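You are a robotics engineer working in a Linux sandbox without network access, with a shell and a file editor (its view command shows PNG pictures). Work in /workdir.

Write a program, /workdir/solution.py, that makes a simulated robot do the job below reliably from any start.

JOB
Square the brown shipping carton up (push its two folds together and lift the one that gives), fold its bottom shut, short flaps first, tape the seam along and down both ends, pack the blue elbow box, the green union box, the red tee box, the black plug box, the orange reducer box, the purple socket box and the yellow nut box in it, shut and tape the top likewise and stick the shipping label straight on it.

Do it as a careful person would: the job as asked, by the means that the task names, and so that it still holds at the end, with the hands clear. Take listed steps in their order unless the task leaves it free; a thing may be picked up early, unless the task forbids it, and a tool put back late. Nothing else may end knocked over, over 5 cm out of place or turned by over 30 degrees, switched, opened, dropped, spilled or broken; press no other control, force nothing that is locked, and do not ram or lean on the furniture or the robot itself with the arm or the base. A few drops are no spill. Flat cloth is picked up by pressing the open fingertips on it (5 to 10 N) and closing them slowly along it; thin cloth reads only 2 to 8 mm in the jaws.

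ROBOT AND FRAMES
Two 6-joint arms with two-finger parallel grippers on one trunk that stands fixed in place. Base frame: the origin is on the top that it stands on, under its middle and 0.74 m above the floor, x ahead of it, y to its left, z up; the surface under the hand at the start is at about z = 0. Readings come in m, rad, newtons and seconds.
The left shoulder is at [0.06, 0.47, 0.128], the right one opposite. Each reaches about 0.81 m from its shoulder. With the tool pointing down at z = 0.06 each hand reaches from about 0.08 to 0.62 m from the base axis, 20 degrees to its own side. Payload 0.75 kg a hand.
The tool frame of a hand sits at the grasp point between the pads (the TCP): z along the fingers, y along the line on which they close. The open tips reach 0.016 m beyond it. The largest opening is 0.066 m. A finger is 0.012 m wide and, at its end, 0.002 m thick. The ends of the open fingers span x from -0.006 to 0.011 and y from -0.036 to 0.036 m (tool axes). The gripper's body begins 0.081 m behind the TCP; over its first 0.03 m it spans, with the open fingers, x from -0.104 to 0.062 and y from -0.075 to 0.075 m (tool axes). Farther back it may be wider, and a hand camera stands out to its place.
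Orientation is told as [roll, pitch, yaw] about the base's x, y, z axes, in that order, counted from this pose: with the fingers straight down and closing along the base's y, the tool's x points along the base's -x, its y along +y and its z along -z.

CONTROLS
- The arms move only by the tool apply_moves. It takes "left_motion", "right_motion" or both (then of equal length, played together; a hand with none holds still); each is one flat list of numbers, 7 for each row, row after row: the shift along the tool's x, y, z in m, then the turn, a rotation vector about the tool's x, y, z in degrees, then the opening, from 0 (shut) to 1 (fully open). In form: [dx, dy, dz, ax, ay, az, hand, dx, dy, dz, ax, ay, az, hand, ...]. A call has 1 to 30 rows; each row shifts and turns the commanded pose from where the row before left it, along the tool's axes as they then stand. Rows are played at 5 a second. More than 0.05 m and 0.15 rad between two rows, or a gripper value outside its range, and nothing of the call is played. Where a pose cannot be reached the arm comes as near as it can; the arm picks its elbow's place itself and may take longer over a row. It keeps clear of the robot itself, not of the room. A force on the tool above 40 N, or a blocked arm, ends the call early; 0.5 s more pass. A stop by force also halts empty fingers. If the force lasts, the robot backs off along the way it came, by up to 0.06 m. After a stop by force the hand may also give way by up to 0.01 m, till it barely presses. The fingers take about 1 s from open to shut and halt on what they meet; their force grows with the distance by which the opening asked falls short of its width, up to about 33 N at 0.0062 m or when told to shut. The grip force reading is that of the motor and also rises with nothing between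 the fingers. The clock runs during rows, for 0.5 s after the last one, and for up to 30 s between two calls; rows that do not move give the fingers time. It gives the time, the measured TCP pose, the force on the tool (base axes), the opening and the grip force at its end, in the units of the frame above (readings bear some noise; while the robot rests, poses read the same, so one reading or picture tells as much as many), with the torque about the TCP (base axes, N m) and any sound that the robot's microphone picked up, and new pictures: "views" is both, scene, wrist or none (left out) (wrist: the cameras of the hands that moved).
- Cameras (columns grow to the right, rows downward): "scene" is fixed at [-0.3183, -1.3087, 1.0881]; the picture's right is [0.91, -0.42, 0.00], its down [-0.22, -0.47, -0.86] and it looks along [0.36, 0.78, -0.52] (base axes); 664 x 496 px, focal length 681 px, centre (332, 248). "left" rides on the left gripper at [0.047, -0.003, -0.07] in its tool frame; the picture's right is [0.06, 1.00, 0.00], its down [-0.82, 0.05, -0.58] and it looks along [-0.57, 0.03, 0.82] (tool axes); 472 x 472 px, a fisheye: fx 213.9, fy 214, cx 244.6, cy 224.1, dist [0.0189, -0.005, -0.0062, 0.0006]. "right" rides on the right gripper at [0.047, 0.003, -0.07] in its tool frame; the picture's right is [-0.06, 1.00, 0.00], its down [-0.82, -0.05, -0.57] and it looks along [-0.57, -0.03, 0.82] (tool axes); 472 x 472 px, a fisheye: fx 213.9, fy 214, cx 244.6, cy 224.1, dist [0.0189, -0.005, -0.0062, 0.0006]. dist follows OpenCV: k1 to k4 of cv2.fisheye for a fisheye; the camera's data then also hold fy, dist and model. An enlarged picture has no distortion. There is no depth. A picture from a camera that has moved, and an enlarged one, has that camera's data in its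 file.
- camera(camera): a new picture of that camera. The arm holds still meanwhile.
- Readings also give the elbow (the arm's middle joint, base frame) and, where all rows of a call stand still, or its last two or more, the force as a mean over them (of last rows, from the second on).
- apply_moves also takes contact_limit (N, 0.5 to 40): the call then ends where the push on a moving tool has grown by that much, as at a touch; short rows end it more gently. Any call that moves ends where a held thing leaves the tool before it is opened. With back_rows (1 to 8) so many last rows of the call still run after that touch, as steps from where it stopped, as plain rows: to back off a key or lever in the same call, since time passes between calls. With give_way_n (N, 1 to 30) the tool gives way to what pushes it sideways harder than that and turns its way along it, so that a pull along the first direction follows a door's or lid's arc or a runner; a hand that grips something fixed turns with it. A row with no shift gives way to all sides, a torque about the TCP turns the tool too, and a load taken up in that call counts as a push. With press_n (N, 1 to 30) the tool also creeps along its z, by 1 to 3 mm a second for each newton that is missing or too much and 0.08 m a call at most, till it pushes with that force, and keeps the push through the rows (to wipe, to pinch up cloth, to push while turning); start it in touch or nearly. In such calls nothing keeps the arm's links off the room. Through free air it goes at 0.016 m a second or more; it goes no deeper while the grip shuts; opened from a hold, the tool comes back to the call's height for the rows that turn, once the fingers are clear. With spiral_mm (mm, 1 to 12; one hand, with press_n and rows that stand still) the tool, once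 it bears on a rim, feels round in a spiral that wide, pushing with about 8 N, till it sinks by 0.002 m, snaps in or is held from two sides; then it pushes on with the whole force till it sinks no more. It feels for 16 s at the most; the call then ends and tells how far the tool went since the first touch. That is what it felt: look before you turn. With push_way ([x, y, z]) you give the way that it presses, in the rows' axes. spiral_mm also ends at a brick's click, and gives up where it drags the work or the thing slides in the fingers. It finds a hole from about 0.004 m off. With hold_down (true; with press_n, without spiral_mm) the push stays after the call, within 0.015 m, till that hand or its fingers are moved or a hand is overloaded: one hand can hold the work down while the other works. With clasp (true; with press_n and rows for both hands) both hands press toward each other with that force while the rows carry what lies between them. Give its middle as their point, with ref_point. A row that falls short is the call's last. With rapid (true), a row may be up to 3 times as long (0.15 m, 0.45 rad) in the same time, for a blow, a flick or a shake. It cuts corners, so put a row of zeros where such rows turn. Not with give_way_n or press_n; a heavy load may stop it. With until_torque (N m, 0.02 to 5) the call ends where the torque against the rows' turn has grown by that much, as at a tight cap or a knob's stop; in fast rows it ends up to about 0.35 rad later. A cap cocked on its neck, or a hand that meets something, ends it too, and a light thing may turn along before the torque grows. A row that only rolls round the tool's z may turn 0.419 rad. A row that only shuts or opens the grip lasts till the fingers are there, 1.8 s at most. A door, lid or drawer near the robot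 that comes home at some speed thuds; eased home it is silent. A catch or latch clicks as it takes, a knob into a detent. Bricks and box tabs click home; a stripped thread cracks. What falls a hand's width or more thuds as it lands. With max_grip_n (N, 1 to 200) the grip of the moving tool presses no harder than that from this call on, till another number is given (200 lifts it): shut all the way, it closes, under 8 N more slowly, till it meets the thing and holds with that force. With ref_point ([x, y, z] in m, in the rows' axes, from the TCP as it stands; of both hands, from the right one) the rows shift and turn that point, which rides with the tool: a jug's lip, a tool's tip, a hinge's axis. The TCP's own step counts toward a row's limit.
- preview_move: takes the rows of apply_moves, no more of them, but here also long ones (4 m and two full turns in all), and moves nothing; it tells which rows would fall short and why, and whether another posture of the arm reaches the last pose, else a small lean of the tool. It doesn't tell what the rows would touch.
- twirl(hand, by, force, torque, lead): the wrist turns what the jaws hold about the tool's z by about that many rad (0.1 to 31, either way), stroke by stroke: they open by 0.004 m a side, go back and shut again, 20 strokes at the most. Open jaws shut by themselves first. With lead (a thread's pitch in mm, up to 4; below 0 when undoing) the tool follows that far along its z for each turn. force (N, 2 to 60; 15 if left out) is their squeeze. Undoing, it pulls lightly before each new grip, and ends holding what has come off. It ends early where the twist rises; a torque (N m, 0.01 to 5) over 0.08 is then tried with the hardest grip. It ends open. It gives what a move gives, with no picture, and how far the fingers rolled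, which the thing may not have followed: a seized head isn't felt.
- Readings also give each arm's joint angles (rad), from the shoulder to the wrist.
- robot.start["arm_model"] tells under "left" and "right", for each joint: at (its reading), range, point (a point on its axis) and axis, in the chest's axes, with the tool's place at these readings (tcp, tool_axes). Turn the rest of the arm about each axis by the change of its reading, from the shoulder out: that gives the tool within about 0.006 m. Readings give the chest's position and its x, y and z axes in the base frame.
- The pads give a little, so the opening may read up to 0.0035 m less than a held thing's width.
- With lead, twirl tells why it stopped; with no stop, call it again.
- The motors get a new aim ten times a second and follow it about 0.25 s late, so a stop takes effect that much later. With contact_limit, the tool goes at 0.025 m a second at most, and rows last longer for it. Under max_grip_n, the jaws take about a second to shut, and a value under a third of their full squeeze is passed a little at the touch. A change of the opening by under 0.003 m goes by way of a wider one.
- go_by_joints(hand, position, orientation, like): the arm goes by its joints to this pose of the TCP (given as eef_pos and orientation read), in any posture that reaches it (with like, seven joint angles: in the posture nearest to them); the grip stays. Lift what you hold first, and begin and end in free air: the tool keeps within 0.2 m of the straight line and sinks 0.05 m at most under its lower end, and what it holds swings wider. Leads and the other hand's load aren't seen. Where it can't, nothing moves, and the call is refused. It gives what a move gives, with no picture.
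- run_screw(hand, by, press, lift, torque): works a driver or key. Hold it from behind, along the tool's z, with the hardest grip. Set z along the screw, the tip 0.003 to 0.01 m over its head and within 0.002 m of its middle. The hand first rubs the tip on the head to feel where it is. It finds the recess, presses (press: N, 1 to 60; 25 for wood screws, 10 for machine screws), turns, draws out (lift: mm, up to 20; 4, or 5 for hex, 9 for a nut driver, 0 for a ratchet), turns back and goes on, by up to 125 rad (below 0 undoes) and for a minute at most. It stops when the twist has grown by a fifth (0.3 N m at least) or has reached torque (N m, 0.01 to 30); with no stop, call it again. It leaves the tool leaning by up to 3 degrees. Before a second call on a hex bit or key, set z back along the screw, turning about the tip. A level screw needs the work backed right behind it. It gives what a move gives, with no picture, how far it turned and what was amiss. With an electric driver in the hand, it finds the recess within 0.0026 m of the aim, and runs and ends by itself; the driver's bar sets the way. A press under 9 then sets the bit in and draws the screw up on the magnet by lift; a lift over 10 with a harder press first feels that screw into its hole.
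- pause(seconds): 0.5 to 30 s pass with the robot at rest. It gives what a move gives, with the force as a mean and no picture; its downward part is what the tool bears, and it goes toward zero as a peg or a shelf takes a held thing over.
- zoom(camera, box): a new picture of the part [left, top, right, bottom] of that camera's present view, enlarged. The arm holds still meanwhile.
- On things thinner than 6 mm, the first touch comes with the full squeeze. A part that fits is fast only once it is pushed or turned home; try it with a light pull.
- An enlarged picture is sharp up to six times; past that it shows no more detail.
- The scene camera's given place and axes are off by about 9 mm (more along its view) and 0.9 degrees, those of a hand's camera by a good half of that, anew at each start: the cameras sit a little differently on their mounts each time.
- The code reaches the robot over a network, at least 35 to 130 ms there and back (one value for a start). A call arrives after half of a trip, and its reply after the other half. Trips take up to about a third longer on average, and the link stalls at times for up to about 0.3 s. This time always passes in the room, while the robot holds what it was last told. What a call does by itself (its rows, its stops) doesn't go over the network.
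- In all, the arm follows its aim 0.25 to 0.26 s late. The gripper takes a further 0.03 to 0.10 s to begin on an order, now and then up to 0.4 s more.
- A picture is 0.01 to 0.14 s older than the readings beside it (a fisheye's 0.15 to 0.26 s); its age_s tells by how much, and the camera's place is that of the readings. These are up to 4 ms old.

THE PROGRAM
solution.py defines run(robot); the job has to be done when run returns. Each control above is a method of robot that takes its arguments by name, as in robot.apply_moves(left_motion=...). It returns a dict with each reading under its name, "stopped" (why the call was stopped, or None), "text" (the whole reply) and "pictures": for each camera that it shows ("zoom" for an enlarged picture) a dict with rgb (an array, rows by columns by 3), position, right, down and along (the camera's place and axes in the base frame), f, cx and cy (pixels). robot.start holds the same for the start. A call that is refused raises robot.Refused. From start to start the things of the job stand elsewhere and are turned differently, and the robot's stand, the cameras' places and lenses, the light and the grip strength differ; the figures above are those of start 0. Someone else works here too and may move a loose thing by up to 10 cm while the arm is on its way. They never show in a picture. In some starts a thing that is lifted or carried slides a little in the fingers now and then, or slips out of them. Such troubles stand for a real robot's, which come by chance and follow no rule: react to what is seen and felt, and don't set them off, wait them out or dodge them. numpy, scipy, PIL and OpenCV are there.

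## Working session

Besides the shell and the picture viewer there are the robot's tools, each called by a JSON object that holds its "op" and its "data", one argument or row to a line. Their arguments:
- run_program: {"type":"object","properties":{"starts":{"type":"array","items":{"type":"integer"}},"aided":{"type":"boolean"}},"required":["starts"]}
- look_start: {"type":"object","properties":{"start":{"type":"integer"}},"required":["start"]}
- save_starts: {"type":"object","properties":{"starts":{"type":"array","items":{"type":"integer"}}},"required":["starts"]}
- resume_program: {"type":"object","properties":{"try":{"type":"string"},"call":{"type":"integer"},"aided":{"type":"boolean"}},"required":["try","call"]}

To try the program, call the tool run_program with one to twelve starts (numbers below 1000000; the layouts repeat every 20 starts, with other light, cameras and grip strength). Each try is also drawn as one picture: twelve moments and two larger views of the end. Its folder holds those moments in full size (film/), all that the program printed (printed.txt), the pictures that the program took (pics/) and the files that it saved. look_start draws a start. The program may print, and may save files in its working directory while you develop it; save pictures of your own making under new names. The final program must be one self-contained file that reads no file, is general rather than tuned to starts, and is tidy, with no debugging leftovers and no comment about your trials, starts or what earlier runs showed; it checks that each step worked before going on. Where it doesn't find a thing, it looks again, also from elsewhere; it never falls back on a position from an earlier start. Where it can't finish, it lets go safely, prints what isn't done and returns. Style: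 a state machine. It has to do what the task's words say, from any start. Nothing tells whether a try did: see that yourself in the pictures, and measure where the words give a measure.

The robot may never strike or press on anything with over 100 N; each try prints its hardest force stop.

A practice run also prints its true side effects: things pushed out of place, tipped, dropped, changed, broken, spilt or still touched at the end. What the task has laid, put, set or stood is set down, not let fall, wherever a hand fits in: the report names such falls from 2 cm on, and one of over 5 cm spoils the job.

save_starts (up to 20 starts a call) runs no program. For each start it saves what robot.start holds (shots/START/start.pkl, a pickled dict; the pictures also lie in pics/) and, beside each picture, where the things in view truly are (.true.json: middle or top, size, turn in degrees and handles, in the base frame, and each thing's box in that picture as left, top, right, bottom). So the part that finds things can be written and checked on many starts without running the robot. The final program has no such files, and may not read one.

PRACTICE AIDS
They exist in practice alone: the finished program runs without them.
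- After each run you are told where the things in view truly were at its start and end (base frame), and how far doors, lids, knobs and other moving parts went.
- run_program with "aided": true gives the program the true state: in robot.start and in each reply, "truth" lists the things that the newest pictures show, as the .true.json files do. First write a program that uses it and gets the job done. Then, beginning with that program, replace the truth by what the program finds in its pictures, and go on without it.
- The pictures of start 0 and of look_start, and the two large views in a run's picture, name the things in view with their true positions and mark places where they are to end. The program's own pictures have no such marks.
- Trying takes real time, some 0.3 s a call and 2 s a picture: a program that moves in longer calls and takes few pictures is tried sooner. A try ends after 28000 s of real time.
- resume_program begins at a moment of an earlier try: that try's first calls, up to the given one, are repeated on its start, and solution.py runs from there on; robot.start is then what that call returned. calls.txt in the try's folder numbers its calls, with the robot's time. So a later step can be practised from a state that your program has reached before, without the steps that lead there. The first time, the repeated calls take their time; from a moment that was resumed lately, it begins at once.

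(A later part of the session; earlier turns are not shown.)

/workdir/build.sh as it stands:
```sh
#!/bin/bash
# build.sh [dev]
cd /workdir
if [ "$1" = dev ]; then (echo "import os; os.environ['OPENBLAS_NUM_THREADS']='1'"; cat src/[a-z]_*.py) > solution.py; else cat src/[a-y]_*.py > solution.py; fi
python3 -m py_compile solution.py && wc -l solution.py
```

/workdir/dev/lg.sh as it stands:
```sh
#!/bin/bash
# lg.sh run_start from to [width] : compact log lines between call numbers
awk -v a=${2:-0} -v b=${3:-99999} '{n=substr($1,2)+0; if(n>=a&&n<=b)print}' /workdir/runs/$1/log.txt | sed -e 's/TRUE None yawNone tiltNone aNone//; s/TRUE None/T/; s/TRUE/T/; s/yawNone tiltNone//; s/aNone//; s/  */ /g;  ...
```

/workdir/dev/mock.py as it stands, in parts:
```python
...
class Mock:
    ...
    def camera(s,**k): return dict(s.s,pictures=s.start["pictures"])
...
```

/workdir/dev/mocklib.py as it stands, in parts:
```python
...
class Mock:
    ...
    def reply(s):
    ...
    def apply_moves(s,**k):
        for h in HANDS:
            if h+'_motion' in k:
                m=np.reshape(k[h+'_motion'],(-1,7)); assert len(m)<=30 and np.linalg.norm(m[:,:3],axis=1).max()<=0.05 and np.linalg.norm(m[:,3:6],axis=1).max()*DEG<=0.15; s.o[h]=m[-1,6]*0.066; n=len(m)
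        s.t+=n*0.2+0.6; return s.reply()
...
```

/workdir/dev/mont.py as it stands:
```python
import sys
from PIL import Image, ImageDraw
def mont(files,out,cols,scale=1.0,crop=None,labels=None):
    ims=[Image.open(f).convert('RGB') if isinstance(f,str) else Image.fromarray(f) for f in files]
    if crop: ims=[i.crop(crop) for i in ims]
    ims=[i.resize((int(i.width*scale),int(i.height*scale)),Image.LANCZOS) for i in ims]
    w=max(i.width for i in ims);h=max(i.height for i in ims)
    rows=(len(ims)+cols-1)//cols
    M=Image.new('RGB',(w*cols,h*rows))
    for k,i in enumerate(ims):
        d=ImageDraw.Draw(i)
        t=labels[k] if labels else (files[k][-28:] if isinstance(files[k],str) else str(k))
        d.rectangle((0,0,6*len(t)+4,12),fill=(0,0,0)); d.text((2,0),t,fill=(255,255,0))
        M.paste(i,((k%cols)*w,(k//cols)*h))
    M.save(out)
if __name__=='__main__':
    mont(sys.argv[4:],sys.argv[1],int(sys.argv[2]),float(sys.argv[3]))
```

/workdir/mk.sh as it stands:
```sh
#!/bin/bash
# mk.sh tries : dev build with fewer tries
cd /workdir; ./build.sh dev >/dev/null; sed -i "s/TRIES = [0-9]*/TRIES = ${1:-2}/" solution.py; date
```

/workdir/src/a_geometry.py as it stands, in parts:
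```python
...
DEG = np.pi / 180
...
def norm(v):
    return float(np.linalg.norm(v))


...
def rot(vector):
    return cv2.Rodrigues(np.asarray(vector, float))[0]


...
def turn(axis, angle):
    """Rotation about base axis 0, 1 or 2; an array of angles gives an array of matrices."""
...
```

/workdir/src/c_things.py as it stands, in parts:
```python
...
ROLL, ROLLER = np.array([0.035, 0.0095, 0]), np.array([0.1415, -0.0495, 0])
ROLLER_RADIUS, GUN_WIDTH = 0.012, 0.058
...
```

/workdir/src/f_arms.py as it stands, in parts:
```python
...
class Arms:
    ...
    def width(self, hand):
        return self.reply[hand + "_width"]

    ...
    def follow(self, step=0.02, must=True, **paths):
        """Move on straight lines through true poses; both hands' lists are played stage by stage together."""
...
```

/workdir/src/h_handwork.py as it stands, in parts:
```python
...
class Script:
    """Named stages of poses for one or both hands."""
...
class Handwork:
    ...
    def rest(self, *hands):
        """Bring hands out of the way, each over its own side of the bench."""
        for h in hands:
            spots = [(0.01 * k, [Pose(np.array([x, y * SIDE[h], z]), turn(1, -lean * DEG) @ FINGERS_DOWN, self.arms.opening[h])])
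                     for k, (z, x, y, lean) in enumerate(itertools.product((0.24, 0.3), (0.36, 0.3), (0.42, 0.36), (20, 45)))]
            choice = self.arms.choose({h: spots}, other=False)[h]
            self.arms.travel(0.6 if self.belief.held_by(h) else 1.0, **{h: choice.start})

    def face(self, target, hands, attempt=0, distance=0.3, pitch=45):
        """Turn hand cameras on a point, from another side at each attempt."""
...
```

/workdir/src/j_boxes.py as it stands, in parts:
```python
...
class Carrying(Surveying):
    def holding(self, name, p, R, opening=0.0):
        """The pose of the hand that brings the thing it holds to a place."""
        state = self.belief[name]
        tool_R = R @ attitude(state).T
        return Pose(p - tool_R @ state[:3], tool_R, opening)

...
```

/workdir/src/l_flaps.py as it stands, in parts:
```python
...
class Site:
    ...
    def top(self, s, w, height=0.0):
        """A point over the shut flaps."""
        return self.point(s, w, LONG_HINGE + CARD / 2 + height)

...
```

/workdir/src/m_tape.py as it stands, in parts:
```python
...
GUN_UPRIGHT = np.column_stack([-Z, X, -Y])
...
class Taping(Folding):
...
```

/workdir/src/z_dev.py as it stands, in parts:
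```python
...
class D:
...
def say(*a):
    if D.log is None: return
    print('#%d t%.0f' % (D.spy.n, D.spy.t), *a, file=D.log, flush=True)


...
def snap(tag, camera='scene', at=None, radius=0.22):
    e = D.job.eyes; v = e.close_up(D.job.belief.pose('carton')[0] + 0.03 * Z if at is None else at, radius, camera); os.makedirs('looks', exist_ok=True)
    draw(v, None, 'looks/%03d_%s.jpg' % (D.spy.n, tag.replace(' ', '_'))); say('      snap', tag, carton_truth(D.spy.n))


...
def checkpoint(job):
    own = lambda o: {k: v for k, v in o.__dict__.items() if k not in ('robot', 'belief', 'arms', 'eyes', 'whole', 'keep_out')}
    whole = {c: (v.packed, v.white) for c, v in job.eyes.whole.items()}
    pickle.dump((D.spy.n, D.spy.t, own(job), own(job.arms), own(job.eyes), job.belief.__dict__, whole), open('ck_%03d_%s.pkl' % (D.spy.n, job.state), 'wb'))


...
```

{"op": "resume_program", "data": {
  "try": "067_start7",
  "call": 239,
  "aided": true
}}

```text
start 7: the program ran to its end; ended at 659 s after 111 calls; force stops 0; side effects: oc gun is still touched; picture: runs/073_start7/film.png
truly, at the start (base frame, m): brown shipping carton middle [0.316, 0.112, 0.002], turned -82.0 degrees; blue elbow box middle [0.144, 0.215, 0.018], turned -134.0 degrees; brown shipping carton inside top [0.272, 0.105, 0.079], turned -82.0 degrees; green union box middle [0.438, 0.267, 0.018], turned -160.0 degrees; red tee box middle [0.499, 0.354, 0.018], turned 154.0 degrees; black plug box middle [0.404, 0.491, 0.018], turned 49.0 degrees; orange reducer box middle [0.1, 0.298, 0.018], turned -158.0 degrees; purple socket box middle [0.275, 0.377, 0.018], turned 20.0 degrees; yellow nut box middle [0.305, 0.284, 0.018], turned -18.0 degrees; shipping label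 middle [0.214, -0.229, 0.075], turned -85.0 degrees; red tape gun middle [0.377, -0.402, 0.029], turned 4.0 degrees; label feeder middle [0.24, -0.227, 0.038], turned -85.0 degrees; brown shipping carton left wall middle [0.312, 0.146, 0.008], turned to 2.0 degrees (shut 90.0, open 0.0); brown shipping carton left bottom flap middle [0.228, 0.135, 0.008], turned to 0.0 degrees (shut 90.0, open 0.0); brown shipping carton left top flap middle [0.396, 0.158, 0.008], turned to 0.0 degrees (shut 90.0, open 0.0); brown shipping carton front bottom flap middle [0.229, 0.099, 0.002], turned to 0.0 degrees (shut 90.0, open 0.0)
truly, at the end (base frame, m): brown shipping carton middle [0.298, -0.073, 0.127], turned -48.0 degrees; blue elbow box middle [0.084, 0.176, 0.018], turned -59.0 degrees; brown shipping carton inside top [0.356, -0.022, 0.171], turned -48.0 degrees; green union box middle [0.446, 0.282, 0.018], turned 150.0 degrees; red tee box middle [0.499, 0.354, 0.018], turned 154.0 degrees; black plug box middle [0.404, 0.491, 0.018], turned 49.0 degrees; orange reducer box middle [0.1, 0.298, 0.018], turned -158.0 degrees; purple socket box middle [0.275, 0.377, 0.018], turned 20.0 degrees; yellow nut box middle [0.372, 0.339, 0.018], turned 1.0 degrees; shipping label middle [0.214, -0.229, 0.075], turned -85.0 degrees; red tape gun middle [0.337, -0.452, 0.166], turned -80.0 degrees; brown shipping carton left bottom flap middle [0.308, 0.03, 0.173], turned to 89.9 degrees (shut 90.0, open 0.0); brown shipping carton back bottom flap middle [0.389, -0.001, 0.177], turned to 90.2 degrees (shut 90.0, open 0.0); brown shipping carton left wall middle [0.284, 0.06, 0.127], turned to 87.4 degrees (shut 90.0, open 0.0); brown shipping carton front bottom flap middle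 [0.327, -0.047, 0.177], turned to 90.2 degrees (shut 90.0, open 0.0); label feeder middle [0.24, -0.227, 0.038], turned -85.0 degrees
truly, parts that move: brown shipping carton left wall turns from 90 (shut) to 0 (open) degrees: 2 at the start, 2 to 87.5 on the way, 87.4 at the end; brown shipping carton left bottom flap turns from 90 (shut) to 0 (open) degrees: 0 at the start, 0 to 90 on the way, 89.9 at the end; brown shipping carton left top flap turns from 90 (shut) to 0 (open) degrees: 0 at the start, 0 to 0 on the way, 0 at the end; brown shipping carton front bottom flap turns from 90 (shut) to 0 (open) degrees: 0 at the start, 0 to 90.3 on the way, 90.2 at the end; brown shipping carton back bottom flap turns from 90 (shut) to 0 (open) degrees: 52.8 at the start, 52.8 to 90.3 on the way, 90.2 at the end; brown shipping carton back wall turns from 90 (shut) to 0 (open) degrees: 92.5 at the start, 92.5 to 92.6 on the way, 92.6 at the end; brown shipping carton right bottom flap turns from 90 (shut) to 0 (open) degrees: 88.7 at the start, 88.7 to 90 on the way, 89.9 at the end; brown shipping carton right wall turns from 90 (shut) to 0 (open) degrees: 87.4 at the start, 87.4 to 87.4 on the way, 87.4 at the end
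check_tape (bottom): the tape has gaps
return_gun (bottom): the right arm has no way to do this
return_gun (bottom): the right arm has no way to do this
Not done: return_gun
```

```bash
cd /workdir && dev/lg.sh 073_start7 239 400 190
```

```text
#239 t441 ===== tape cpu 1 pics 0 real 0
#240 t442 go l 0.96 [0, 0, -50, 45] q[-1.1 0.4 0.9 0.1 1.3 -0.2] r 0.92 [14] q[0.6 -0.1 1.9 -0.1 -0.7 0.1]
#246 t455 look rls 0.6s car 307/336 gun 111/168[-1,2,2] 
#246 t455 carton [352 -10 126] [-52 0 0] sk88 up[52 88 52 89] | T [353 -10 127] yaw-52.0 tilt90 a88 bB53 fB53 lB89 rB89
#247 t458 hold roller[164 10 58] rot[4 1 1] l[-1 -1 12] w40 T [352 -10 126] yaw-52.0 tilt90 a88 bB89 fB89 lB90 rB90
#248 t460 lower roller[141 -3 -46] rot[0 -7 0] r[1 -2 -5] w22 T [352 -10 126] yaw-52.0 tilt90 a87 bB90 fB90 lB90 rB90
#249 t462 touch roller[127 1 -42] rot[1 -9 -1] r[4 -3 -1] w22 T [352 -10 126] yaw-52.0 tilt90 a87 bB90 fB90 lB90 rB90
#250 t463 stick roller[126 0 -45] rot[0 -8 -1] r[6 -5 -3] w22 T [352 -10 126] yaw-52.0 tilt90 a87 bB90 fB90 lB90 rB90
#251 t463 apply_moves heard: rip
#251 t463 stick roller[126 2 -46] rot[1 -8 -3] r[6 -5 -3] w23 T [352 -10 126] yaw-52.0 tilt90 a87 bB90 fB90 lB90 rB90
#252 t466 apply_moves heard: rip
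#252 t466 climb roller[115 7 15] rot[3 -3 0] r[2 0 -2] w22 T [352 -10 126] yaw-52.0 tilt90 a87 bB90 fB90 lB90 rB90
#253 t468 apply_moves heard: rip
#253 t468 edge roller[75 8 13] rot[5 1 -1] r[0 -5 17] w22 T [352 -10 126] yaw-52.0 tilt90 a87 bB90 fB90 lB90 rB90
#254 t471 aside roller[73 8 12] rot[5 1 0] l[1 2 -1] w0 T [352 -10 126] yaw-52.0 tilt90 a87 bB90 fB90 lB90 rB90
#255 t476 apply_moves heard: rip, rip, rip
#255 t476 along roller[-83 6 13] rot[4 3 0] r[2 -7 17] w22 T [352 -10 126] yaw-52.0 tilt90 a87 bB90 fB90 lB90 rB90
#256 t478 anchor roller[-84 6 13] rot[4 3 0] l[-1 -4 19] w0 T [352 -10 126] yaw-52.0 tilt90 a87 bB90 fB90 lB90 rB90
#257 t482 apply_moves heard: rip
#257 t482 over roller[-120 6 6] rot[2 -18 0] r[-1 -2 11] w22 T [351 -11 126] yaw-52.0 tilt90 a87 bB90 fB90 lB90 rB90
#258 t486 apply_moves heard: rip
#258 t486 tilt roller[-126 3 -7] rot[2 -54 1] r[-12 1 9] w22 T [351 -11 126] yaw-52.0 tilt90 a87 bB90 fB90 lB90 rB90
#259 t487 lean roller[-126 2 -8] rot[1 -56 1] r[-10 0 8] w22 T [351 -11 126] yaw-52.0 tilt90 a87 bB90 fB90 lB90 rB90
#260 t488 lean roller[-126 2 -7] rot[1 -57 0] r[-7 0 5] w22 T [351 -11 126] yaw-52.0 tilt90 a87 bB90 fB90 lB90 rB90
#261 t488 lean roller[-125 3 -8] rot[0 -58 0] r[-4 0 2] w22 T [351 -11 126] yaw-52.0 tilt90 a87 bB90 fB90 lB90 rB90
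#262 t489 lean roller[-126 3 -8] rot[1 -56 1] r[-7 0 5] w22 T [351 -12 126] yaw-52.0 tilt90 a87 bB90 fB90 lB90 rB90
#263 t490 lean roller[-126 3 -7] rot[2 -56 1] r[-10 -1 8] w22 T [351 -12 126] yaw-52.0 tilt90 a87 bB90 fB90 lB90 rB90
#264 t491 lean roller[-126 2 -7] rot[2 -55 2] r[-13 -1 11] w22 T [351 -12 126] yaw-52.0 tilt90 a87 bB90 fB90 lB90 rB90
#265 t491 lean roller[-126 2 -7] rot[2 -54 2] r[-16 -1 13] w22 T [351 -12 126] yaw-51.0 tilt90 a87 bB90 fB90 lB90 rB90
#266 t492 down roller[-125 -4 -10] rot[0 -61 1] r[-18 1 14] w22 T [358 -23 126] yaw-48.0 tilt90 a87 bB90 fB90 lB90 rB90
#267 t493 cut roller[-125 -4 -10] rot[-1 -63 -1] r[-7 0 10] w23 T [358 -22 126] yaw-48.0 tilt90 a87 bB90 fB90 lB90 rB90
#268 t494 cut roller[-141 -4 -75] rot[-3 -48 -1] r[2 -1 -7] w22 T [358 -22 126] yaw-48.0 tilt90 a87 bB90 fB90 lB90 rB90
#269 t496 cut roller[-138 -6 -75] rot[-3 -40 -1] r[1 -2 -7] w22 T [358 -22 126] yaw-48.0 tilt90 a87 bB90 fB90 lB90 rB90
#270 t496 cut roller[-142 -4 -75] rot[-2 -33 0] r[1 -1 -7] w22 T [358 -22 126] yaw-48.0 tilt90 a87 bB90 fB90 lB90 rB90
#271 t501 lift roller[-124 -2 80] rot[-1 -4 0] r[1 1 -9] w22 T [358 -22 126] yaw-48.0 tilt90 a87 bB90 fB90 lB90 rB90
#272 t502 apply_moves heard: snap
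#272 t502 leave roller[-80 -1 90] rot[0 1 0] l[1 2 -1] w0 r[2 2 -8] w22 T [358 -22 127] yaw-48.0 tilt90 a87 bB90 fB90 lB90 rB90
#272 t502 ===== return_gun cpu 3 pics 3 real 112
#272 t502 go r 0.28 [18, 0, -90] q[-0.2 0.4 1.8 0.5 1.9 2.2]
#277 t520 look rs 0.7s car 157/164 gun 64/101[1,0,2] pur 6/12 
#277 t520 carton [357 -23 126] [-49 0 0] sk88 up[53 88 54 89] | T [358 -22 127] yaw-48.0 tilt90 a87 bB90 fB90 lB90 rB90
#278 t526 down r[2 -1 2] w22 T [358 -22 127] yaw-48.0 tilt90 a87 bB90 fB90 lB90 rB90
#279 t527 open r[2 -1 2] w46 T [358 -22 127] yaw-48.0 tilt90 a87 bB90 fB90 lB90 rB90
#280 t529 leave r[1 1 1] w46 T [358 -22 127] yaw-48.0 tilt90 a87 bB90 fB90 lB90 rB90
#282 t529 look rs 0.3s car 159/170 yel 8/13 
#282 t529 carton [357 -23 126] [-49 0 0] sk88 up[53 88 54 89] | T [358 -22 127] yaw-48.0 tilt90 a87 bB90 fB90 lB90 rB90
#282 t529 ===== check_tape cpu 5 pics 7 real 159
#282 t529 go l 0.95 q[-1.2 -0.2 1.7 0.2 1.2 -0.4] r 0.76 q[0.4 0.5 0.7 0.5 1.9 -1.3]
#288 t540 look lrs 0.4s car 324/367 red 17/26 bla 5/8 pur 18/27 
#288 t540 carton [358 -22 126] [-48 0 0] sk88 up[53 88 53 88] | T [358 -22 127] yaw-48.0 tilt90 a87 bB90 fB90 lB90 rB90
#288 t540 cover [1. 1. 0.43]
#288 t540 TROUBLE do_check_tape:2989 :: the tape has gaps
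#288 t540 ===== fold cpu 6 pics 10 real 181
#288 t540 go l 0.99 q[-1. -0. 1.3 -0. 1.3 0. ] r 0.96 q[1. -0.2 1.5 -0. 1.3 0. ]
#292 t544 look lrs 0.5s car 285/335 
#292 t544 carton [357 -23 126] [-48 0 0] sk88 up[53 87 55 88] | T [358 -22 127] yaw-48.0 tilt90 a87 bB90 fB90 lB90 rB90
#292 t544 ===== take_gun cpu 7 pics 13 real 191
#292 t544 go r 0.97 q[0.3 -0.9 2.4 -0. 1.2 0.1]
#295 t547 look rs 0.2s car 182/189 yel 8/13 
#295 t547 carton [358 -23 126] [-48 0 0] sk88 up[53 87 55 88] | T [358 -22 127] yaw-48.0 tilt90 a87 bB90 fB90 lB90
#295 t547 go r 1.20 [4, 65, 20] q[0.2 0.2 1.7 -0.1 1.6 2.9]
#299 t555 look rs 0.2s car 163/170 yel 8/12 
#299 t555 carton [358 -23 126] [-49 0 0] sk88 up[53 87 55 88] | T yaw-48.0 tilt90 a87 bB90 fB90 lB90
#300 t557 down r[2 -2 0] w46 T yaw-48.0 tilt90 a87 bB90 fB90 lB90
#303 t567 lift r[0 0 -2] w22 T [358 -22 127] yaw-48.0 tilt90 a87 bB90 fB90 lB90
#303 t567 ===== tape cpu 8 pics 17 real 234
#304 t568 go l 0.99 [0, 0, -50, 45] q[-1.1 0.5 0.8 0.1 1.3 -0.2] r 0.94 [14] q[0.5 -0. 1.8 -0.3 -0.7 0.3]
#309 t582 look rls 0.5s car 216/279 gun 143/196[0,1,1] red 13/19 
#309 t582 carton [357 -23 126] [-49 0 0] sk88 up[53 87 55 88] | T [358 -22 127] yaw-48.0 tilt90 a87 bB90 fB90 lB90 rB90
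#309 t582 go l 1.00 [0, 0, -50, 45] q[-1.1 0.5 0.8 0.1 1.3 -0.2] r 0.95 [14] q[0.5 -0.1 1.7 -0.9 -0.3 0.9]
#313 t585 look rls 0.4s car 215/279 gun 154/204[0,1,1] 
#313 t585 carton [357 -23 126] [-49 0 0] sk88 up[52 86 55 88] | T [358 -22 127] yaw-48.0 tilt90 a87 bB90 fB90 lB90 rB90
#314 t588 hold roller[172 -7 73] rot[0 0 -1] l[0 0 10] w40 T [359 -23 126] yaw-49.0 tilt90 a87 bB90 fB90 lB90 rB90
#315 t590 lower roller[140 -3 -47] rot[0 -8 -1] r[2 0 -5] w22 T [359 -23 126] yaw-49.0 tilt90 a87 bB90 fB90 lB90 rB90
#316 t592 touch roller[127 -3 -49] rot[0 -9 -1] r[4 -2 -7] w22 T [359 -23 126] yaw-49.0 tilt90 a87 bB90 fB90 lB90 rB90
#317 t593 stick roller[127 -3 -50] rot[0 -8 -2] r[6 -4 -8] w22 T [359 -23 126] yaw-49.0 tilt90 a87 bB90 fB90 lB90 rB90
#318 t593 stick roller[126 -3 -51] rot[0 -8 -1] r[6 -5 -8] w23 T [359 -23 126] yaw-49.0 tilt90 a87 bB90 fB90 lB90 rB90
#319 t594 stick roller[105 -15 -45] rot[-3 1 6] r[6 -5 -8] w24 T [359 -23 126] yaw-49.0 tilt90 a87 bB90 fB90 lB90 rB90
#320 t595 apply_moves heard: rip
#320 t595 stick roller[127 -2 -53] rot[0 -8 -2] r[7 -6 -8] w25 T [358 -23 126] yaw-49.0 tilt90 a87 bB90 fB90 lB90 rB90
#321 t598 apply_moves heard: rip
#321 t598 climb roller[118 0 12] rot[1 -4 1] r[2 0 -3] w22 T [358 -23 126] yaw-49.0 tilt90 a87 bB90 fB90 lB90 rB90
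#322 t600 apply_moves heard: rip
#322 t600 edge roller[107 2 12] rot[4 -7 -2] r[2 -9 22] w23 T [358 -23 126] yaw-49.0 tilt90 a87 bB90 fB90 lB90 rB90
#323 t603 aside roller[107 2 12] rot[4 -7 -2] l[1 2 -1] w0 T [358 -23 126] yaw-49.0 tilt90 a87 bB90 fB90 lB90 rB90
#324 t607 apply_moves heard: rip, snap
#324 t607 along roller[-93 -15 12] rot[-2 5 0] r[2 -6 14] w22 T [358 -23 126] yaw-49.0 tilt90 a87 bB90 fB90 lB90 rB90
#325 t610 anchor roller[-93 -16 13] rot[-2 5 -1] l[0 -4 19] w0 T [358 -24 126] yaw-49.0 tilt90 a87 bB90 fB90 lB90 rB90
#326 t614 over roller[-107 -15 13] rot[-4 -21 -2] r[2 -6 14] w22 T [358 -24 126] yaw-49.0 tilt90 a87 bB90 fB90 lB90 rB90
#327 t618 tilt roller[-127 -16 -27] rot[-5 -52 -2] r[-2 0 -6] w22 T [358 -24 126] yaw-49.0 tilt90 a87 bB90 fB90 lB90 rB90
#328 t619 lean roller[-127 -15 -40] rot[-5 -51 -1] r[-3 0 -13] w23 T [358 -24 126] yaw-49.0 tilt90 a87 bB90 fB90 lB90 rB90
#329 t619 lean roller[-127 -13 -44] rot[-5 -48 0] r[0 -1 -10] w23 T [358 -24 126] yaw-49.0 tilt90 a87 bB90 fB90 lB90 rB90
#330 t620 lean roller[-126 -13 -44] rot[-5 -48 0] r[-2 0 -8] w23 T [358 -24 126] yaw-49.0 tilt90 a87 bB90 fB90 lB90 rB90
#331 t621 lean roller[-127 -13 -43] rot[-4 -47 -1] r[-3 0 -6] w23 T [358 -24 126] yaw-49.0 tilt90 a87 bB90 fB90 lB90 rB90
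#332 t622 lean roller[-127 -13 -48] rot[-5 -45 0] r[-3 1 -7] w24 T [358 -24 126] yaw-49.0 tilt90 a87 bB90 fB90 lB90 rB90
#333 t622 lean roller[-127 -13 -50] rot[-5 -44 -1] r[-3 1 -7] w24 T [358 -24 126] yaw-48.0 tilt90 a87 bB90 fB90 lB90 rB90
#334 t624 down roller[-127 -12 -76] rot[-4 -43 0] r[-3 1 -8] w24 T [358 -24 126] yaw-48.0 tilt90 a87 bB90 fB90 lB90 rB90
#335 t625 cut roller[-152 -12 -76] rot[-5 -44 -1] r[2 -1 -8] w24 T [358 -24 126] yaw-48.0 tilt90 a87 bB90 fB90 lB90 rB90
#336 t626 cut roller[-147 -12 -94] rot[-5 -41 -2] r[4 -1 -9] w24 T [358 -24 126] yaw-48.0 tilt90 a87 bB90 fB90 lB90 rB90
#337 t627 cut roller[-152 -10 -90] rot[-4 -31 0] r[0 0 -7] w24 T [358 -24 126] yaw-48.0 tilt90 a87 bB90 fB90 lB90 rB90
#338 t628 cut roller[-160 -11 -83] rot[-3 -25 1] r[-6 1 -2] w24 T [358 -24 126] yaw-48.0 tilt90 a87 bB90 fB90 lB90 rB90
#339 t632 lift roller[-113 -2 77] rot[-1 -2 0] r[2 1 -8] w23 T [358 -24 126] yaw-48.0 tilt90 a87 bB90 fB90 lB90 rB90
#340 t634 leave roller[-64 -2 85] rot[0 1 0] l[1 1 -1] w0 r[3 1 -7] w22 T [358 -24 127] yaw-48.0 tilt90 a87 bB90 fB90 lB90 rB90
#340 t634 ===== return_gun cpu 11 pics 23 real 375
#340 t634 go r 0.62 [-18, 0, 90] q[0.6 0.3 1.8 -0.5 2. -2.2]
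#345 t651 found gun [38 -17 61] [1. 180. -60.]
#345 t651 look rs 1.3s car 153/161 gun 77/106[,2,-1,2] pur 6/12 
#345 t651 carton [357 -24 126] [-49 0 0] sk88 up[53 86 57 88] | T [358 -24 127] yaw-48.0 tilt90 a87 bB90 fB90 lB90 rB90
#345 t651 TROUBLE choose:1191 < prepare:1718 < put_gun_back:2563 < do_return_gun:2982 :: the right arm has no way to do this
#346 t654 r[0 -1 -2] w22 T [358 -24 127] yaw-48.0 tilt90 a87 bB90 fB90 lB90 rB90
#346 t654 ===== return_gun cpu 13 pics 25 real 419
#346 t654 go l 0.97 q[-1. -0. 1.3 -0. 1.3 0. ]
#350 t659 look ls 0.3s car 268/302 
#350 t659 carton [357 -24 126] [-48 0 0] sk88 up[56 86 58 88] | T yaw-48.0 tilt90 a87 bB90 fB90 lB90
#350 t659 TROUBLE choose:1191 < prepare:1718 < put_gun_back:2563 < do_return_gun:2982 :: the right arm has no way to do this
#350 t659 END cpu 14 pics 27 real 433 {'check_tape (bottom)': 1, 'return_gun (bottom)': 2}
```

```bash
cd /workdir && cat > solution.py <<'E'
import numpy as np, cv2
def run(robot):
    def zoom(cam, P, r, name):
        p = robot.camera(camera=cam)['pictures'][cam]
        cv2.imwrite(name + '_all.png', p['rgb'][..., ::-1])
        d = np.array(P) - p['position']; v = np.array([d @ p['right'], d @ p['down'], d @ p['along']])
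        if cam == 'scene': u = v[:2] / v[2] * p['f']
        else: u = v[:2] / np.hypot(*v[:2]) * np.arctan2(np.hypot(*v[:2]), v[2]) * p['f']
        u = u + [p['cx'], p['cy']]; h = max(r / np.linalg.norm(v) * p['f'], 30)
        z = robot.zoom(camera=cam, box=[int(u[0] - h), int(u[1] - h), int(u[0] + h), int(u[1] + h)])['pictures']['zoom']
        cv2.imwrite(name + '.png', z['rgb'][..., ::-1])
    P = [0.351 - 0.126 * 0.616, -0.011 + 0.126 * 0.788, 0.18]
    for cam in ('scene', 'left', 'right'):
        try: zoom(cam, P, 0.06, cam)
        except Exception as e: print(cam, repr(e)[:100])
E
```

```text
(no output)
```

{"op": "resume_program", "data": {
  "try": "073_start7",
  "call": 261
}}

```text
start 7: the program ran to its end; ended at 489 s after 6 calls; force stops 0; side effects: order carton back bottom is still touched; oc gun is still touched; picture: runs/074_start7/film.png
truly, at the start (base frame, m): brown shipping carton middle [0.316, 0.112, 0.002], turned -82.0 degrees; blue elbow box middle [0.144, 0.215, 0.018], turned -134.0 degrees; brown shipping carton inside top [0.272, 0.105, 0.079], turned -82.0 degrees; green union box middle [0.438, 0.267, 0.018], turned -160.0 degrees; red tee box middle [0.499, 0.354, 0.018], turned 154.0 degrees; black plug box middle [0.404, 0.491, 0.018], turned 49.0 degrees; orange reducer box middle [0.1, 0.298, 0.018], turned -158.0 degrees; purple socket box middle [0.275, 0.377, 0.018], turned 20.0 degrees; yellow nut box middle [0.305, 0.284, 0.018], turned -18.0 degrees; shipping label middle [0.214, -0.229, 0.075], turned -85.0 degrees; red tape gun middle [0.377, -0.402, 0.029], turned 4.0 degrees; label feeder middle [0.24, -0.227, 0.038], turned -85.0 degrees; brown shipping carton left wall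 middle [0.312, 0.146, 0.008], turned to 2.0 degrees (shut 90.0, open 0.0); brown shipping carton left bottom flap middle [0.228, 0.135, 0.008], turned to 0.0 degrees (shut 90.0, open 0.0); brown shipping carton left top flap middle [0.396, 0.158, 0.008], turned to 0.0 degrees (shut 90.0, open 0.0); brown shipping carton front bottom flap middle [0.229, 0.099, 0.002], turned to 0.0 degrees (shut 90.0, open 0.0)
truly, at the end (base frame, m): brown shipping carton middle [0.289, -0.056, 0.126], turned -52.0 degrees; blue elbow box middle [0.084, 0.176, 0.018], turned -59.0 degrees; brown shipping carton inside top [0.349, -0.009, 0.171], turned -52.0 degrees; green union box middle [0.446, 0.282, 0.018], turned 150.0 degrees; red tee box middle [0.499, 0.354, 0.018], turned 154.0 degrees; black plug box middle [0.404, 0.491, 0.018], turned 49.0 degrees; orange reducer box middle [0.1, 0.298, 0.018], turned -158.0 degrees; purple socket box middle [0.275, 0.377, 0.018], turned 20.0 degrees; yellow nut box middle [0.372, 0.339, 0.018], turned 1.0 degrees; shipping label middle [0.214, -0.229, 0.075], turned -85.0 degrees; brown shipping carton back bottom flap middle [0.383, 0.01, 0.177], turned to 90.3 degrees (shut 90.0, open 0.0); brown shipping carton back wall middle [0.413, 0.034, 0.126], turned to 92.6 degrees (shut 90.0, open 0.0); brown shipping carton right bottom flap middle [0.398, -0.068, 0.173], turned to 90.0 degrees (shut 90.0, open 0.0); red tape gun middle [0.217, 0.162, 0.288], turned -50.0 degrees; brown shipping carton front bottom flap middle [0.319, -0.033, 0.177], turned to 90.3 degrees (shut 90.0, open 0.0); brown shipping carton left bottom flap middle [0.304, 0.046, 0.173], turned to 90.0 degrees (shut 90.0, open 0.0)
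truly, parts that move: brown shipping carton left wall turns from 90 (shut) to 0 (open) degrees: 2 at the start, 2 to 87.5 on the way, 87.4 at the end; brown shipping carton left bottom flap turns from 90 (shut) to 0 (open) degrees: 0 at the start, 0 to 90 on the way, 90 at the end; brown shipping carton left top flap turns from 90 (shut) to 0 (open) degrees: 0 at the start, 0 to 0 on the way, 0 at the end; brown shipping carton front bottom flap turns from 90 (shut) to 0 (open) degrees: 0 at the start, 0 to 90.3 on the way, 90.3 at the end; brown shipping carton back bottom flap turns from 90 (shut) to 0 (open) degrees: 52.8 at the start, 52.8 to 90.3 on the way, 90.3 at the end; brown shipping carton back wall turns from 90 (shut) to 0 (open) degrees: 92.5 at the start, 92.5 to 92.6 on the way, 92.6 at the end; brown shipping carton right bottom flap turns from 90 (shut) to 0 (open) degrees: 88.7 at the start, 88.7 to 90 on the way, 90 at the end; brown shipping carton right wall turns from 90 (shut) to 0 (open) degrees: 87.4 at the start, 87.4 to 87.4 on the way, 87.4 at the end
left Refused('-119 is not a number from 0 to 472')
right Refused('-330 is not a number from 0 to 472')
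```

View /workdir/runs/074_start7/scene.png

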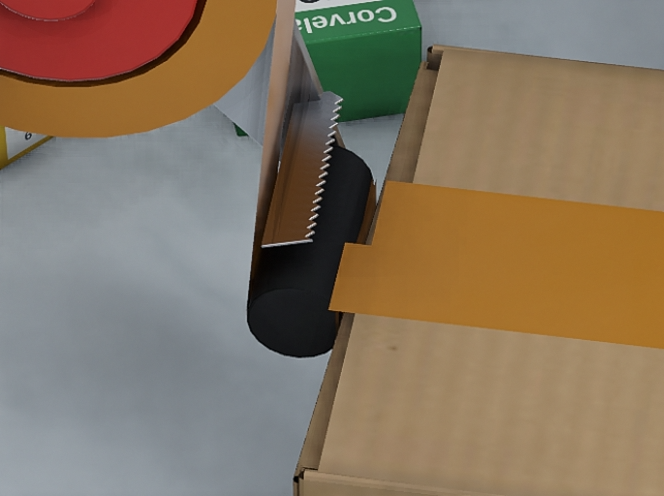

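```bash
cd /workdir && ls runs/074_start7 runs/074_start7/pics; ls runs/01[2-7]*/pics | head -60
```

```text
runs/074_start7:
calls.txt
film
film.png
left_all.png
pics
printed.txt
right_all.png
scene.png
scene_all.png
solution.py

runs/074_start7/pics:
306_scene.json
306_scene.png
307_zoom.json
307_zoom.png
308_left.json
308_left.png
309_right.json
309_right.png
runs/012_start6/pics:
000_left.json
000_left.png
000_right.json
000_right.png
000_scene.json
000_scene.png
001_scene.json
001_scene.png
004_right.json
004_right.png
012_right.json
012_right.png
019_right.json
019_right.png
027_right.json
027_right.png

runs/013_start6/pics:
000_left.json
000_left.png
000_right.json
000_right.png
000_scene.json
000_scene.png
001_scene.json
001_scene.png
009_scene.json
009_scene.png
010_left.json
010_left.png
011_zoom.json
011_zoom.png
012_right.json
012_right.png
017_left.json
017_left.png
019_zoom.json
019_zoom.png
023_left.json
023_left.png
024_zoom.json
024_zoom.png
027_left.json
027_left.png
028_zoom.json
028_zoom.png
033_left.json
033_left.png
034_zoom.json
034_zoom.png
036_left.json
036_left.png
037_zoom.json
037_zoom.png
039_left.json
039_left.png
040_zoom.json
040_zoom.png
043_left.json
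```

```bash
cd /workdir && cat > dev/extra.py <<'E'
def weak(job, *a, **k):
    job.robot.apply_moves(right_motion=[0]*7*2, max_grip_n=21, views='none'); D.weak = 1
_st = Taping.tape
def xat(self, s, z, tilt=0, twist=0, w=0.0):
    site = self.site("left"); G = site.R @ turn(1, -tilt * DEG) @ GUN_UPRIGHT
    pose = self.holding("gun", site.top(s, w, ROLLER_RADIUS + 0.001 + z) - G @ ROLLER, G)
    return pose._replace(R=rot(site.R[:, 1] * twist * DEG) @ pose.R)
class Halt(Exception): pass
def xt(self):
    if D.cfg.get('path'):
        for P in D.cfg['path']:
            if P == 'snap': snap('x', at=self.site('left').top(-0.114, 0, -0.02), radius=0.07); continue
            if P == 'look': self.rest('left'); self.face(self.site('left').top(-0.114, 0, -0.03), ['left'], distance=0.2, pitch=30); snap('tail', 'left', at=self.site('left').top(-0.114, 0, -0.03), radius=0.08); continue
            D.stage = str(P); self.arms.follow(step=D.cfg.get('step', 0.008), right=[xat(self, *[v / 1000 if i in (0, 1, 4) else v for i, v in enumerate(P)])])
            say('        w%.1f F%s' % (self.arms.width('right') * 1000, np.round(np.array(self.arms.reply['right_contact_force']) @ self.site('left').R)))
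        raise Halt()
    weak(self); r = Script.run
    def run(s, *names, **k):
        for n in names:
            r(s, n, **k)
            if n == 'anchor': checkpoint(self); raise Halt()
    Script.run = run
    return _st(self)
Job.tape = xt
E
./mk.sh 2
```

```text
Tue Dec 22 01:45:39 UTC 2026
```

{"op": "resume_program", "data": {
  "try": "067_start7",
  "call": 239,
  "aided": true
}}

```text
start 7: the program ran to its end; ended at 478 s after 17 calls; force stops 0; side effects: order carton back bottom is still touched; oc gun is still touched; picture: runs/075_start7/film.png
truly, at the start (base frame, m): brown shipping carton middle [0.316, 0.112, 0.002], turned -82.0 degrees; blue elbow box middle [0.144, 0.215, 0.018], turned -134.0 degrees; brown shipping carton inside top [0.272, 0.105, 0.079], turned -82.0 degrees; green union box middle [0.438, 0.267, 0.018], turned -160.0 degrees; red tee box middle [0.499, 0.354, 0.018], turned 154.0 degrees; black plug box middle [0.404, 0.491, 0.018], turned 49.0 degrees; orange reducer box middle [0.1, 0.298, 0.018], turned -158.0 degrees; purple socket box middle [0.275, 0.377, 0.018], turned 20.0 degrees; yellow nut box middle [0.305, 0.284, 0.018], turned -18.0 degrees; shipping label middle [0.214, -0.229, 0.075], turned -85.0 degrees; red tape gun middle [0.377, -0.402, 0.029], turned 4.0 degrees; label feeder middle [0.24, -0.227, 0.038], turned -85.0 degrees; brown shipping carton left wall middle [0.312, 0.146, 0.008], turned to 2.0 degrees (shut 90.0, open 0.0); brown shipping carton left bottom flap middle [0.228, 0.135, 0.008], turned to 0.0 degrees (shut 90.0, open 0.0); brown shipping carton left top flap middle [0.396, 0.158, 0.008], turned to 0.0 degrees (shut 90.0, open 0.0); brown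 shipping carton front bottom flap middle [0.229, 0.099, 0.002], turned to 0.0 degrees (shut 90.0, open 0.0)
truly, at the end (base frame, m): brown shipping carton middle [0.289, -0.056, 0.126], turned -52.0 degrees; blue elbow box middle [0.084, 0.176, 0.018], turned -59.0 degrees; brown shipping carton inside top [0.35, -0.008, 0.171], turned -52.0 degrees; green union box middle [0.446, 0.282, 0.018], turned 150.0 degrees; red tee box middle [0.499, 0.354, 0.018], turned 154.0 degrees; black plug box middle [0.404, 0.491, 0.018], turned 49.0 degrees; orange reducer box middle [0.1, 0.298, 0.018], turned -158.0 degrees; purple socket box middle [0.275, 0.377, 0.018], turned 20.0 degrees; yellow nut box middle [0.372, 0.339, 0.018], turned 1.0 degrees; shipping label middle [0.214, -0.229, 0.075], turned -85.0 degrees; brown shipping carton back bottom flap middle [0.384, 0.011, 0.177], turned to 90.2 degrees (shut 90.0, open 0.0); brown shipping carton back wall middle [0.414, 0.035, 0.126], turned to 92.6 degrees (shut 90.0, open 0.0); brown shipping carton right bottom flap middle [0.399, -0.067, 0.173], turned to 90.0 degrees (shut 90.0, open 0.0); red tape gun middle [0.332, 0.009, 0.33], turned 66.0 degrees; brown shipping carton front bottom flap middle [0.319, -0.032, 0.177], turned to 90.3 degrees (shut 90.0, open 0.0); brown shipping carton left bottom flap middle [0.305, 0.046, 0.173], turned to 90.0 degrees (shut 90.0, open 0.0)
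truly, parts that move: brown shipping carton left wall turns from 90 (shut) to 0 (open) degrees: 2 at the start, 2 to 87.5 on the way, 87.5 at the end; brown shipping carton left bottom flap turns from 90 (shut) to 0 (open) degrees: 0 at the start, 0 to 90 on the way, 90 at the end; brown shipping carton left top flap turns from 90 (shut) to 0 (open) degrees: 0 at the start, 0 to 0 on the way, 0 at the end; brown shipping carton front bottom flap turns from 90 (shut) to 0 (open) degrees: 0 at the start, 0 to 90.3 on the way, 90.3 at the end; brown shipping carton back bottom flap turns from 90 (shut) to 0 (open) degrees: 52.8 at the start, 52.8 to 90.3 on the way, 90.2 at the end; brown shipping carton back wall turns from 90 (shut) to 0 (open) degrees: 92.5 at the start, 92.5 to 92.6 on the way, 92.6 at the end; brown shipping carton right bottom flap turns from 90 (shut) to 0 (open) degrees: 88.7 at the start, 88.7 to 90 on the way, 90 at the end
CRASH Halt()
```

```bash
cd /workdir && ls runs/075_start7/*.pkl && cp runs/075_start7/ck_256_tape.pkl tmp/resume_7.pkl && cat > tmp/cfg.json <<'E'
{"truth":0,"path":[[-105,-12,12],[-120,-11,18],[-130,-12,26],[-135,-14,36],[-133,-17,46],[-128,-20,55],[-128,-26,55],[-128,-32,55],[-120,-32,55],[-114,-32,55],[-108,-32,55],[-108,-40,55],[-108,-48,55],[-108,-56,55],"snap"]}
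E
```

```text
runs/075_start7/ck_256_tape.pkl
```

{"op": "resume_program", "data": {
  "try": "075_start7",
  "call": 256,
  "aided": true
}}

```text
start 7: the program ran to its end; ended at 494 s after 15 calls; force stops 0; side effects: order carton back bottom is still touched; oc gun is still touched; picture: runs/076_start7/film.png
truly, at the start (base frame, m): brown shipping carton middle [0.316, 0.112, 0.002], turned -82.0 degrees; blue elbow box middle [0.144, 0.215, 0.018], turned -134.0 degrees; brown shipping carton inside top [0.272, 0.105, 0.079], turned -82.0 degrees; green union box middle [0.438, 0.267, 0.018], turned -160.0 degrees; red tee box middle [0.499, 0.354, 0.018], turned 154.0 degrees; black plug box middle [0.404, 0.491, 0.018], turned 49.0 degrees; orange reducer box middle [0.1, 0.298, 0.018], turned -158.0 degrees; purple socket box middle [0.275, 0.377, 0.018], turned 20.0 degrees; yellow nut box middle [0.305, 0.284, 0.018], turned -18.0 degrees; shipping label middle [0.214, -0.229, 0.075], turned -85.0 degrees; red tape gun middle [0.377, -0.402, 0.029], turned 4.0 degrees; label feeder middle [0.24, -0.227, 0.038], turned -85.0 degrees; brown shipping carton left wall middle [0.312, 0.146, 0.008], turned to 2.0 degrees (shut 90.0, open 0.0); brown shipping carton left bottom flap middle [0.228, 0.135, 0.008], turned to 0.0 degrees (shut 90.0, open 0.0); brown shipping carton left top flap middle [0.396, 0.158, 0.008], turned to 0.0 degrees (shut 90.0, open 0.0); brown shipping carton front bottom flap middle [0.229, 0.099, 0.002], turned to 0.0 degrees (shut 90.0, open 0.0)
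truly, at the end (base frame, m): brown shipping carton middle [0.304, -0.08, 0.126], turned -47.0 degrees; blue elbow box middle [0.084, 0.176, 0.018], turned -59.0 degrees; brown shipping carton inside top [0.36, -0.028, 0.171], turned -47.0 degrees; green union box middle [0.446, 0.282, 0.018], turned 150.0 degrees; red tee box middle [0.499, 0.354, 0.018], turned 154.0 degrees; black plug box middle [0.404, 0.491, 0.018], turned 49.0 degrees; orange reducer box middle [0.1, 0.298, 0.018], turned -158.0 degrees; purple socket box middle [0.275, 0.377, 0.018], turned 20.0 degrees; shipping label middle [0.214, -0.229, 0.075], turned -85.0 degrees; brown shipping carton back bottom flap middle [0.393, -0.007, 0.177], turned to 90.3 degrees (shut 90.0, open 0.0); brown shipping carton back wall middle [0.421, 0.019, 0.126], turned to 92.6 degrees (shut 90.0, open 0.0); red tape gun middle [0.214, 0.143, 0.277], turned -50.0 degrees; brown shipping carton right bottom flap middle [0.414, -0.084, 0.173], turned to 90.0 degrees (shut 90.0, open 0.0); brown shipping carton left bottom flap middle [0.311, 0.022, 0.173], turned to 90.0 degrees (shut 90.0, open 0.0); brown shipping carton front bottom flap middle [0.332, -0.054, 0.177], turned to 90.3 degrees (shut 90.0, open 0.0); brown shipping carton left wall middle [0.287, 0.052, 0.126], turned to 87.4 degrees (shut 90.0, open 0.0)
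truly, parts that move: brown shipping carton left wall turns from 90 (shut) to 0 (open) degrees: 2 at the start, 2 to 87.5 on the way, 87.4 at the end; brown shipping carton left bottom flap turns from 90 (shut) to 0 (open) degrees: 0 at the start, 0 to 90 on the way, 90 at the end; brown shipping carton left top flap turns from 90 (shut) to 0 (open) degrees: 0 at the start, 0 to 0 on the way, 0 at the end; brown shipping carton front bottom flap turns from 90 (shut) to 0 (open) degrees: 0 at the start, 0 to 90.3 on the way, 90.3 at the end; brown shipping carton back bottom flap turns from 90 (shut) to 0 (open) degrees: 52.8 at the start, 52.8 to 90.3 on the way, 90.3 at the end; brown shipping carton back wall turns from 90 (shut) to 0 (open) degrees: 92.5 at the start, 92.5 to 92.6 on the way, 92.6 at the end; brown shipping carton right bottom flap turns from 90 (shut) to 0 (open) degrees: 88.7 at the start, 88.7 to 90 on the way, 90 at the end; brown shipping carton right wall turns from 90 (shut) to 0 (open) degrees: 87.4 at the start, 87.4 to 87.4 on the way, 87.4 at the end
CRASH Halt()
```

```bash
cd /workdir && cat > dev/xl.sh <<'E'
#!/bin/bash
dev/lg.sh $1 0 9999 150 | awk '/ w[0-9.]* F/{sub(/^#[0-9]* t[0-9]* /,""); printf " %s", $0; next} /heard/{sub(/.*heard:/,""); h=$0; next} {sub(/ t[0-9]* /," "); printf "\n%s%s", $0, h; h=""}'; echo
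E
chmod +x dev/xl.sh; dev/xl.sh 076_start7
```

```text
#256 ===== tape cpu 1 pics 0 real 0
#257 [-105, -12, 12] roller[-100 11 12] rot[4 -12 0] r[0 -7 18] w22  rip w21.6 F[8. -7. 6.]
#258 [-120, -11, 18] roller[-119 7 7] rot[3 -18 -1] r[-2 -3 11] w22  w21.6 F[9. -10. 1.]
#259 [-130, -12, 26] roller[-121 7 4] rot[2 -28 0] r[1 -3 7] w22  w21.8 F[12. -9. 1.]
#260 [-135, -14, 36] roller[-127 6 -4] rot[1 -38 0] r[3 -1 1] w22  rip w21.8 F[15. -13. -3.]
#261 [-133, -17, 46] roller[-127 6 -6] rot[2 -48 1] r[0 0 0] w22  w21.8 F[14. -12. -3.]
#262 [-128, -20, 55] roller[-127 5 -8] rot[2 -56 1] r[-4 1 2] w22  w21.8 F[12. -12. -0.]
#263 [-128, -26, 55] roller[-126 5 -7] rot[3 -57 1] r[-9 1 4] w22  w21.7 F[-7. 5. 8.]
#264 [-128, -32, 55] roller[-127 3 -8] rot[3 -58 2] r[-13 0 7] w22  w21.8 F[-9. 4. 10.]
#265 [-120, -32, 55] roller[-127 3 -7] rot[4 -55 2] r[-15 -2 17] w22  w21.7 F[-20. 11. 3.]
#266 [-114, -32, 55] roller[-127 4 -7] rot[5 -54 2] r[-18 -2 20] w22  w21.7 F[-21. 11. 3.]
#267 [-108, -32, 55] roller[-126 0 -7] rot[3 -54 2] r[-18 -1 20] w22  w21.7 F[-23. 11. 5.]
#268 [-108, -40, 55] roller[-125 -1 -8] rot[2 -58 2] r[-18 1 15] w22  w22.1 F[-10. 2. 12.]
#269 [-108, -48, 55] roller[-125 -5 -9] rot[1 -61 1] r[-18 2 15] w22  w22.3 F[-12. 4. 12.]
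#270 [-108, -56, 55] roller[-125 -6 -10] rot[1 -63 1] r[-19 1 15] w23  w23.0 F[-14. 4. 14.]
#271 snap x T [362 -30 126] yaw-47.0 tilt90 a87 bB90 fB90 lB90 rB90
#271 CRASH Halt() <st:xt:16 < sol:do_tape:2975 < sol:step:3064 < sol:job_step:3230 < sol:run:3078 < sol:run:3268
#271 END cpu 2 pics 1 real 63 {}
```

```bash
cd /workdir && python3 dev/mont.py tmp/m1.png 3 0.75 runs/013_start6/pics/011_zoom.png runs/013_start6/pics/019_zoom.png runs/013_start6/pics/024_zoom.png runs/013_start6/pics/028_zoom.png runs/076_start7/looks/271_x.jpg runs/074_start7/left_all.png; ls runs/01[2-7]*/pics/*zoom.png | wc -l
```

```text
20
```

View /workdir/tmp/m1.png

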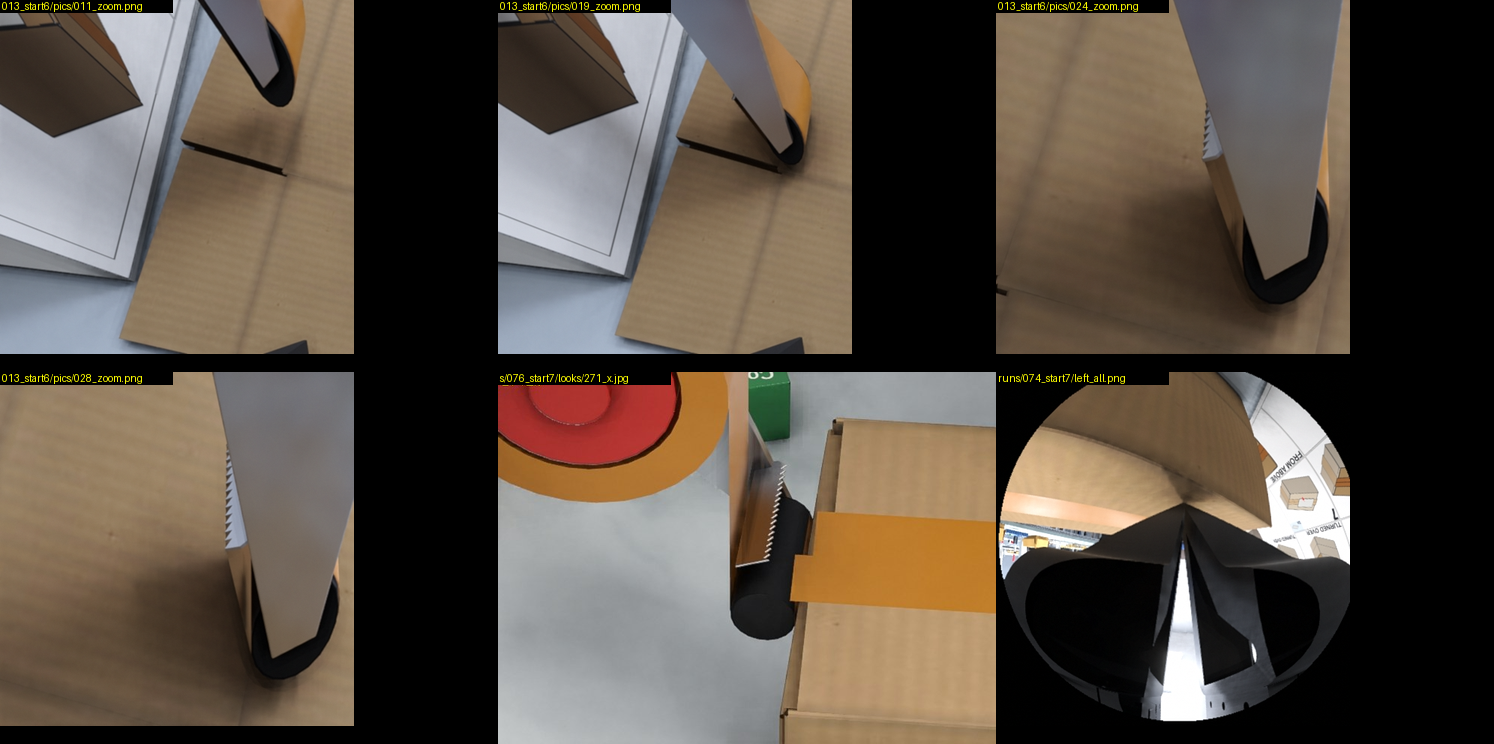

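```bash
cd /workdir && cat > tmp/cfg.json <<'E'
{"truth":0,"path":[[-105,-12,12],[-120,-11,18],[-130,-8,26],[-140,-8,30],[-148,-8,34],[-156,-8,38],[-164,-8,42],[-172,-8,46],"snap",[-150,-10,54],[-135,-14,55],[-125,-16,55],[-115,-18,55],[-108,-20,55],[-108,-30,55],[-108,-40,55],[-108,-50,55],"snap"]}
E
```

```text
(no output)
```

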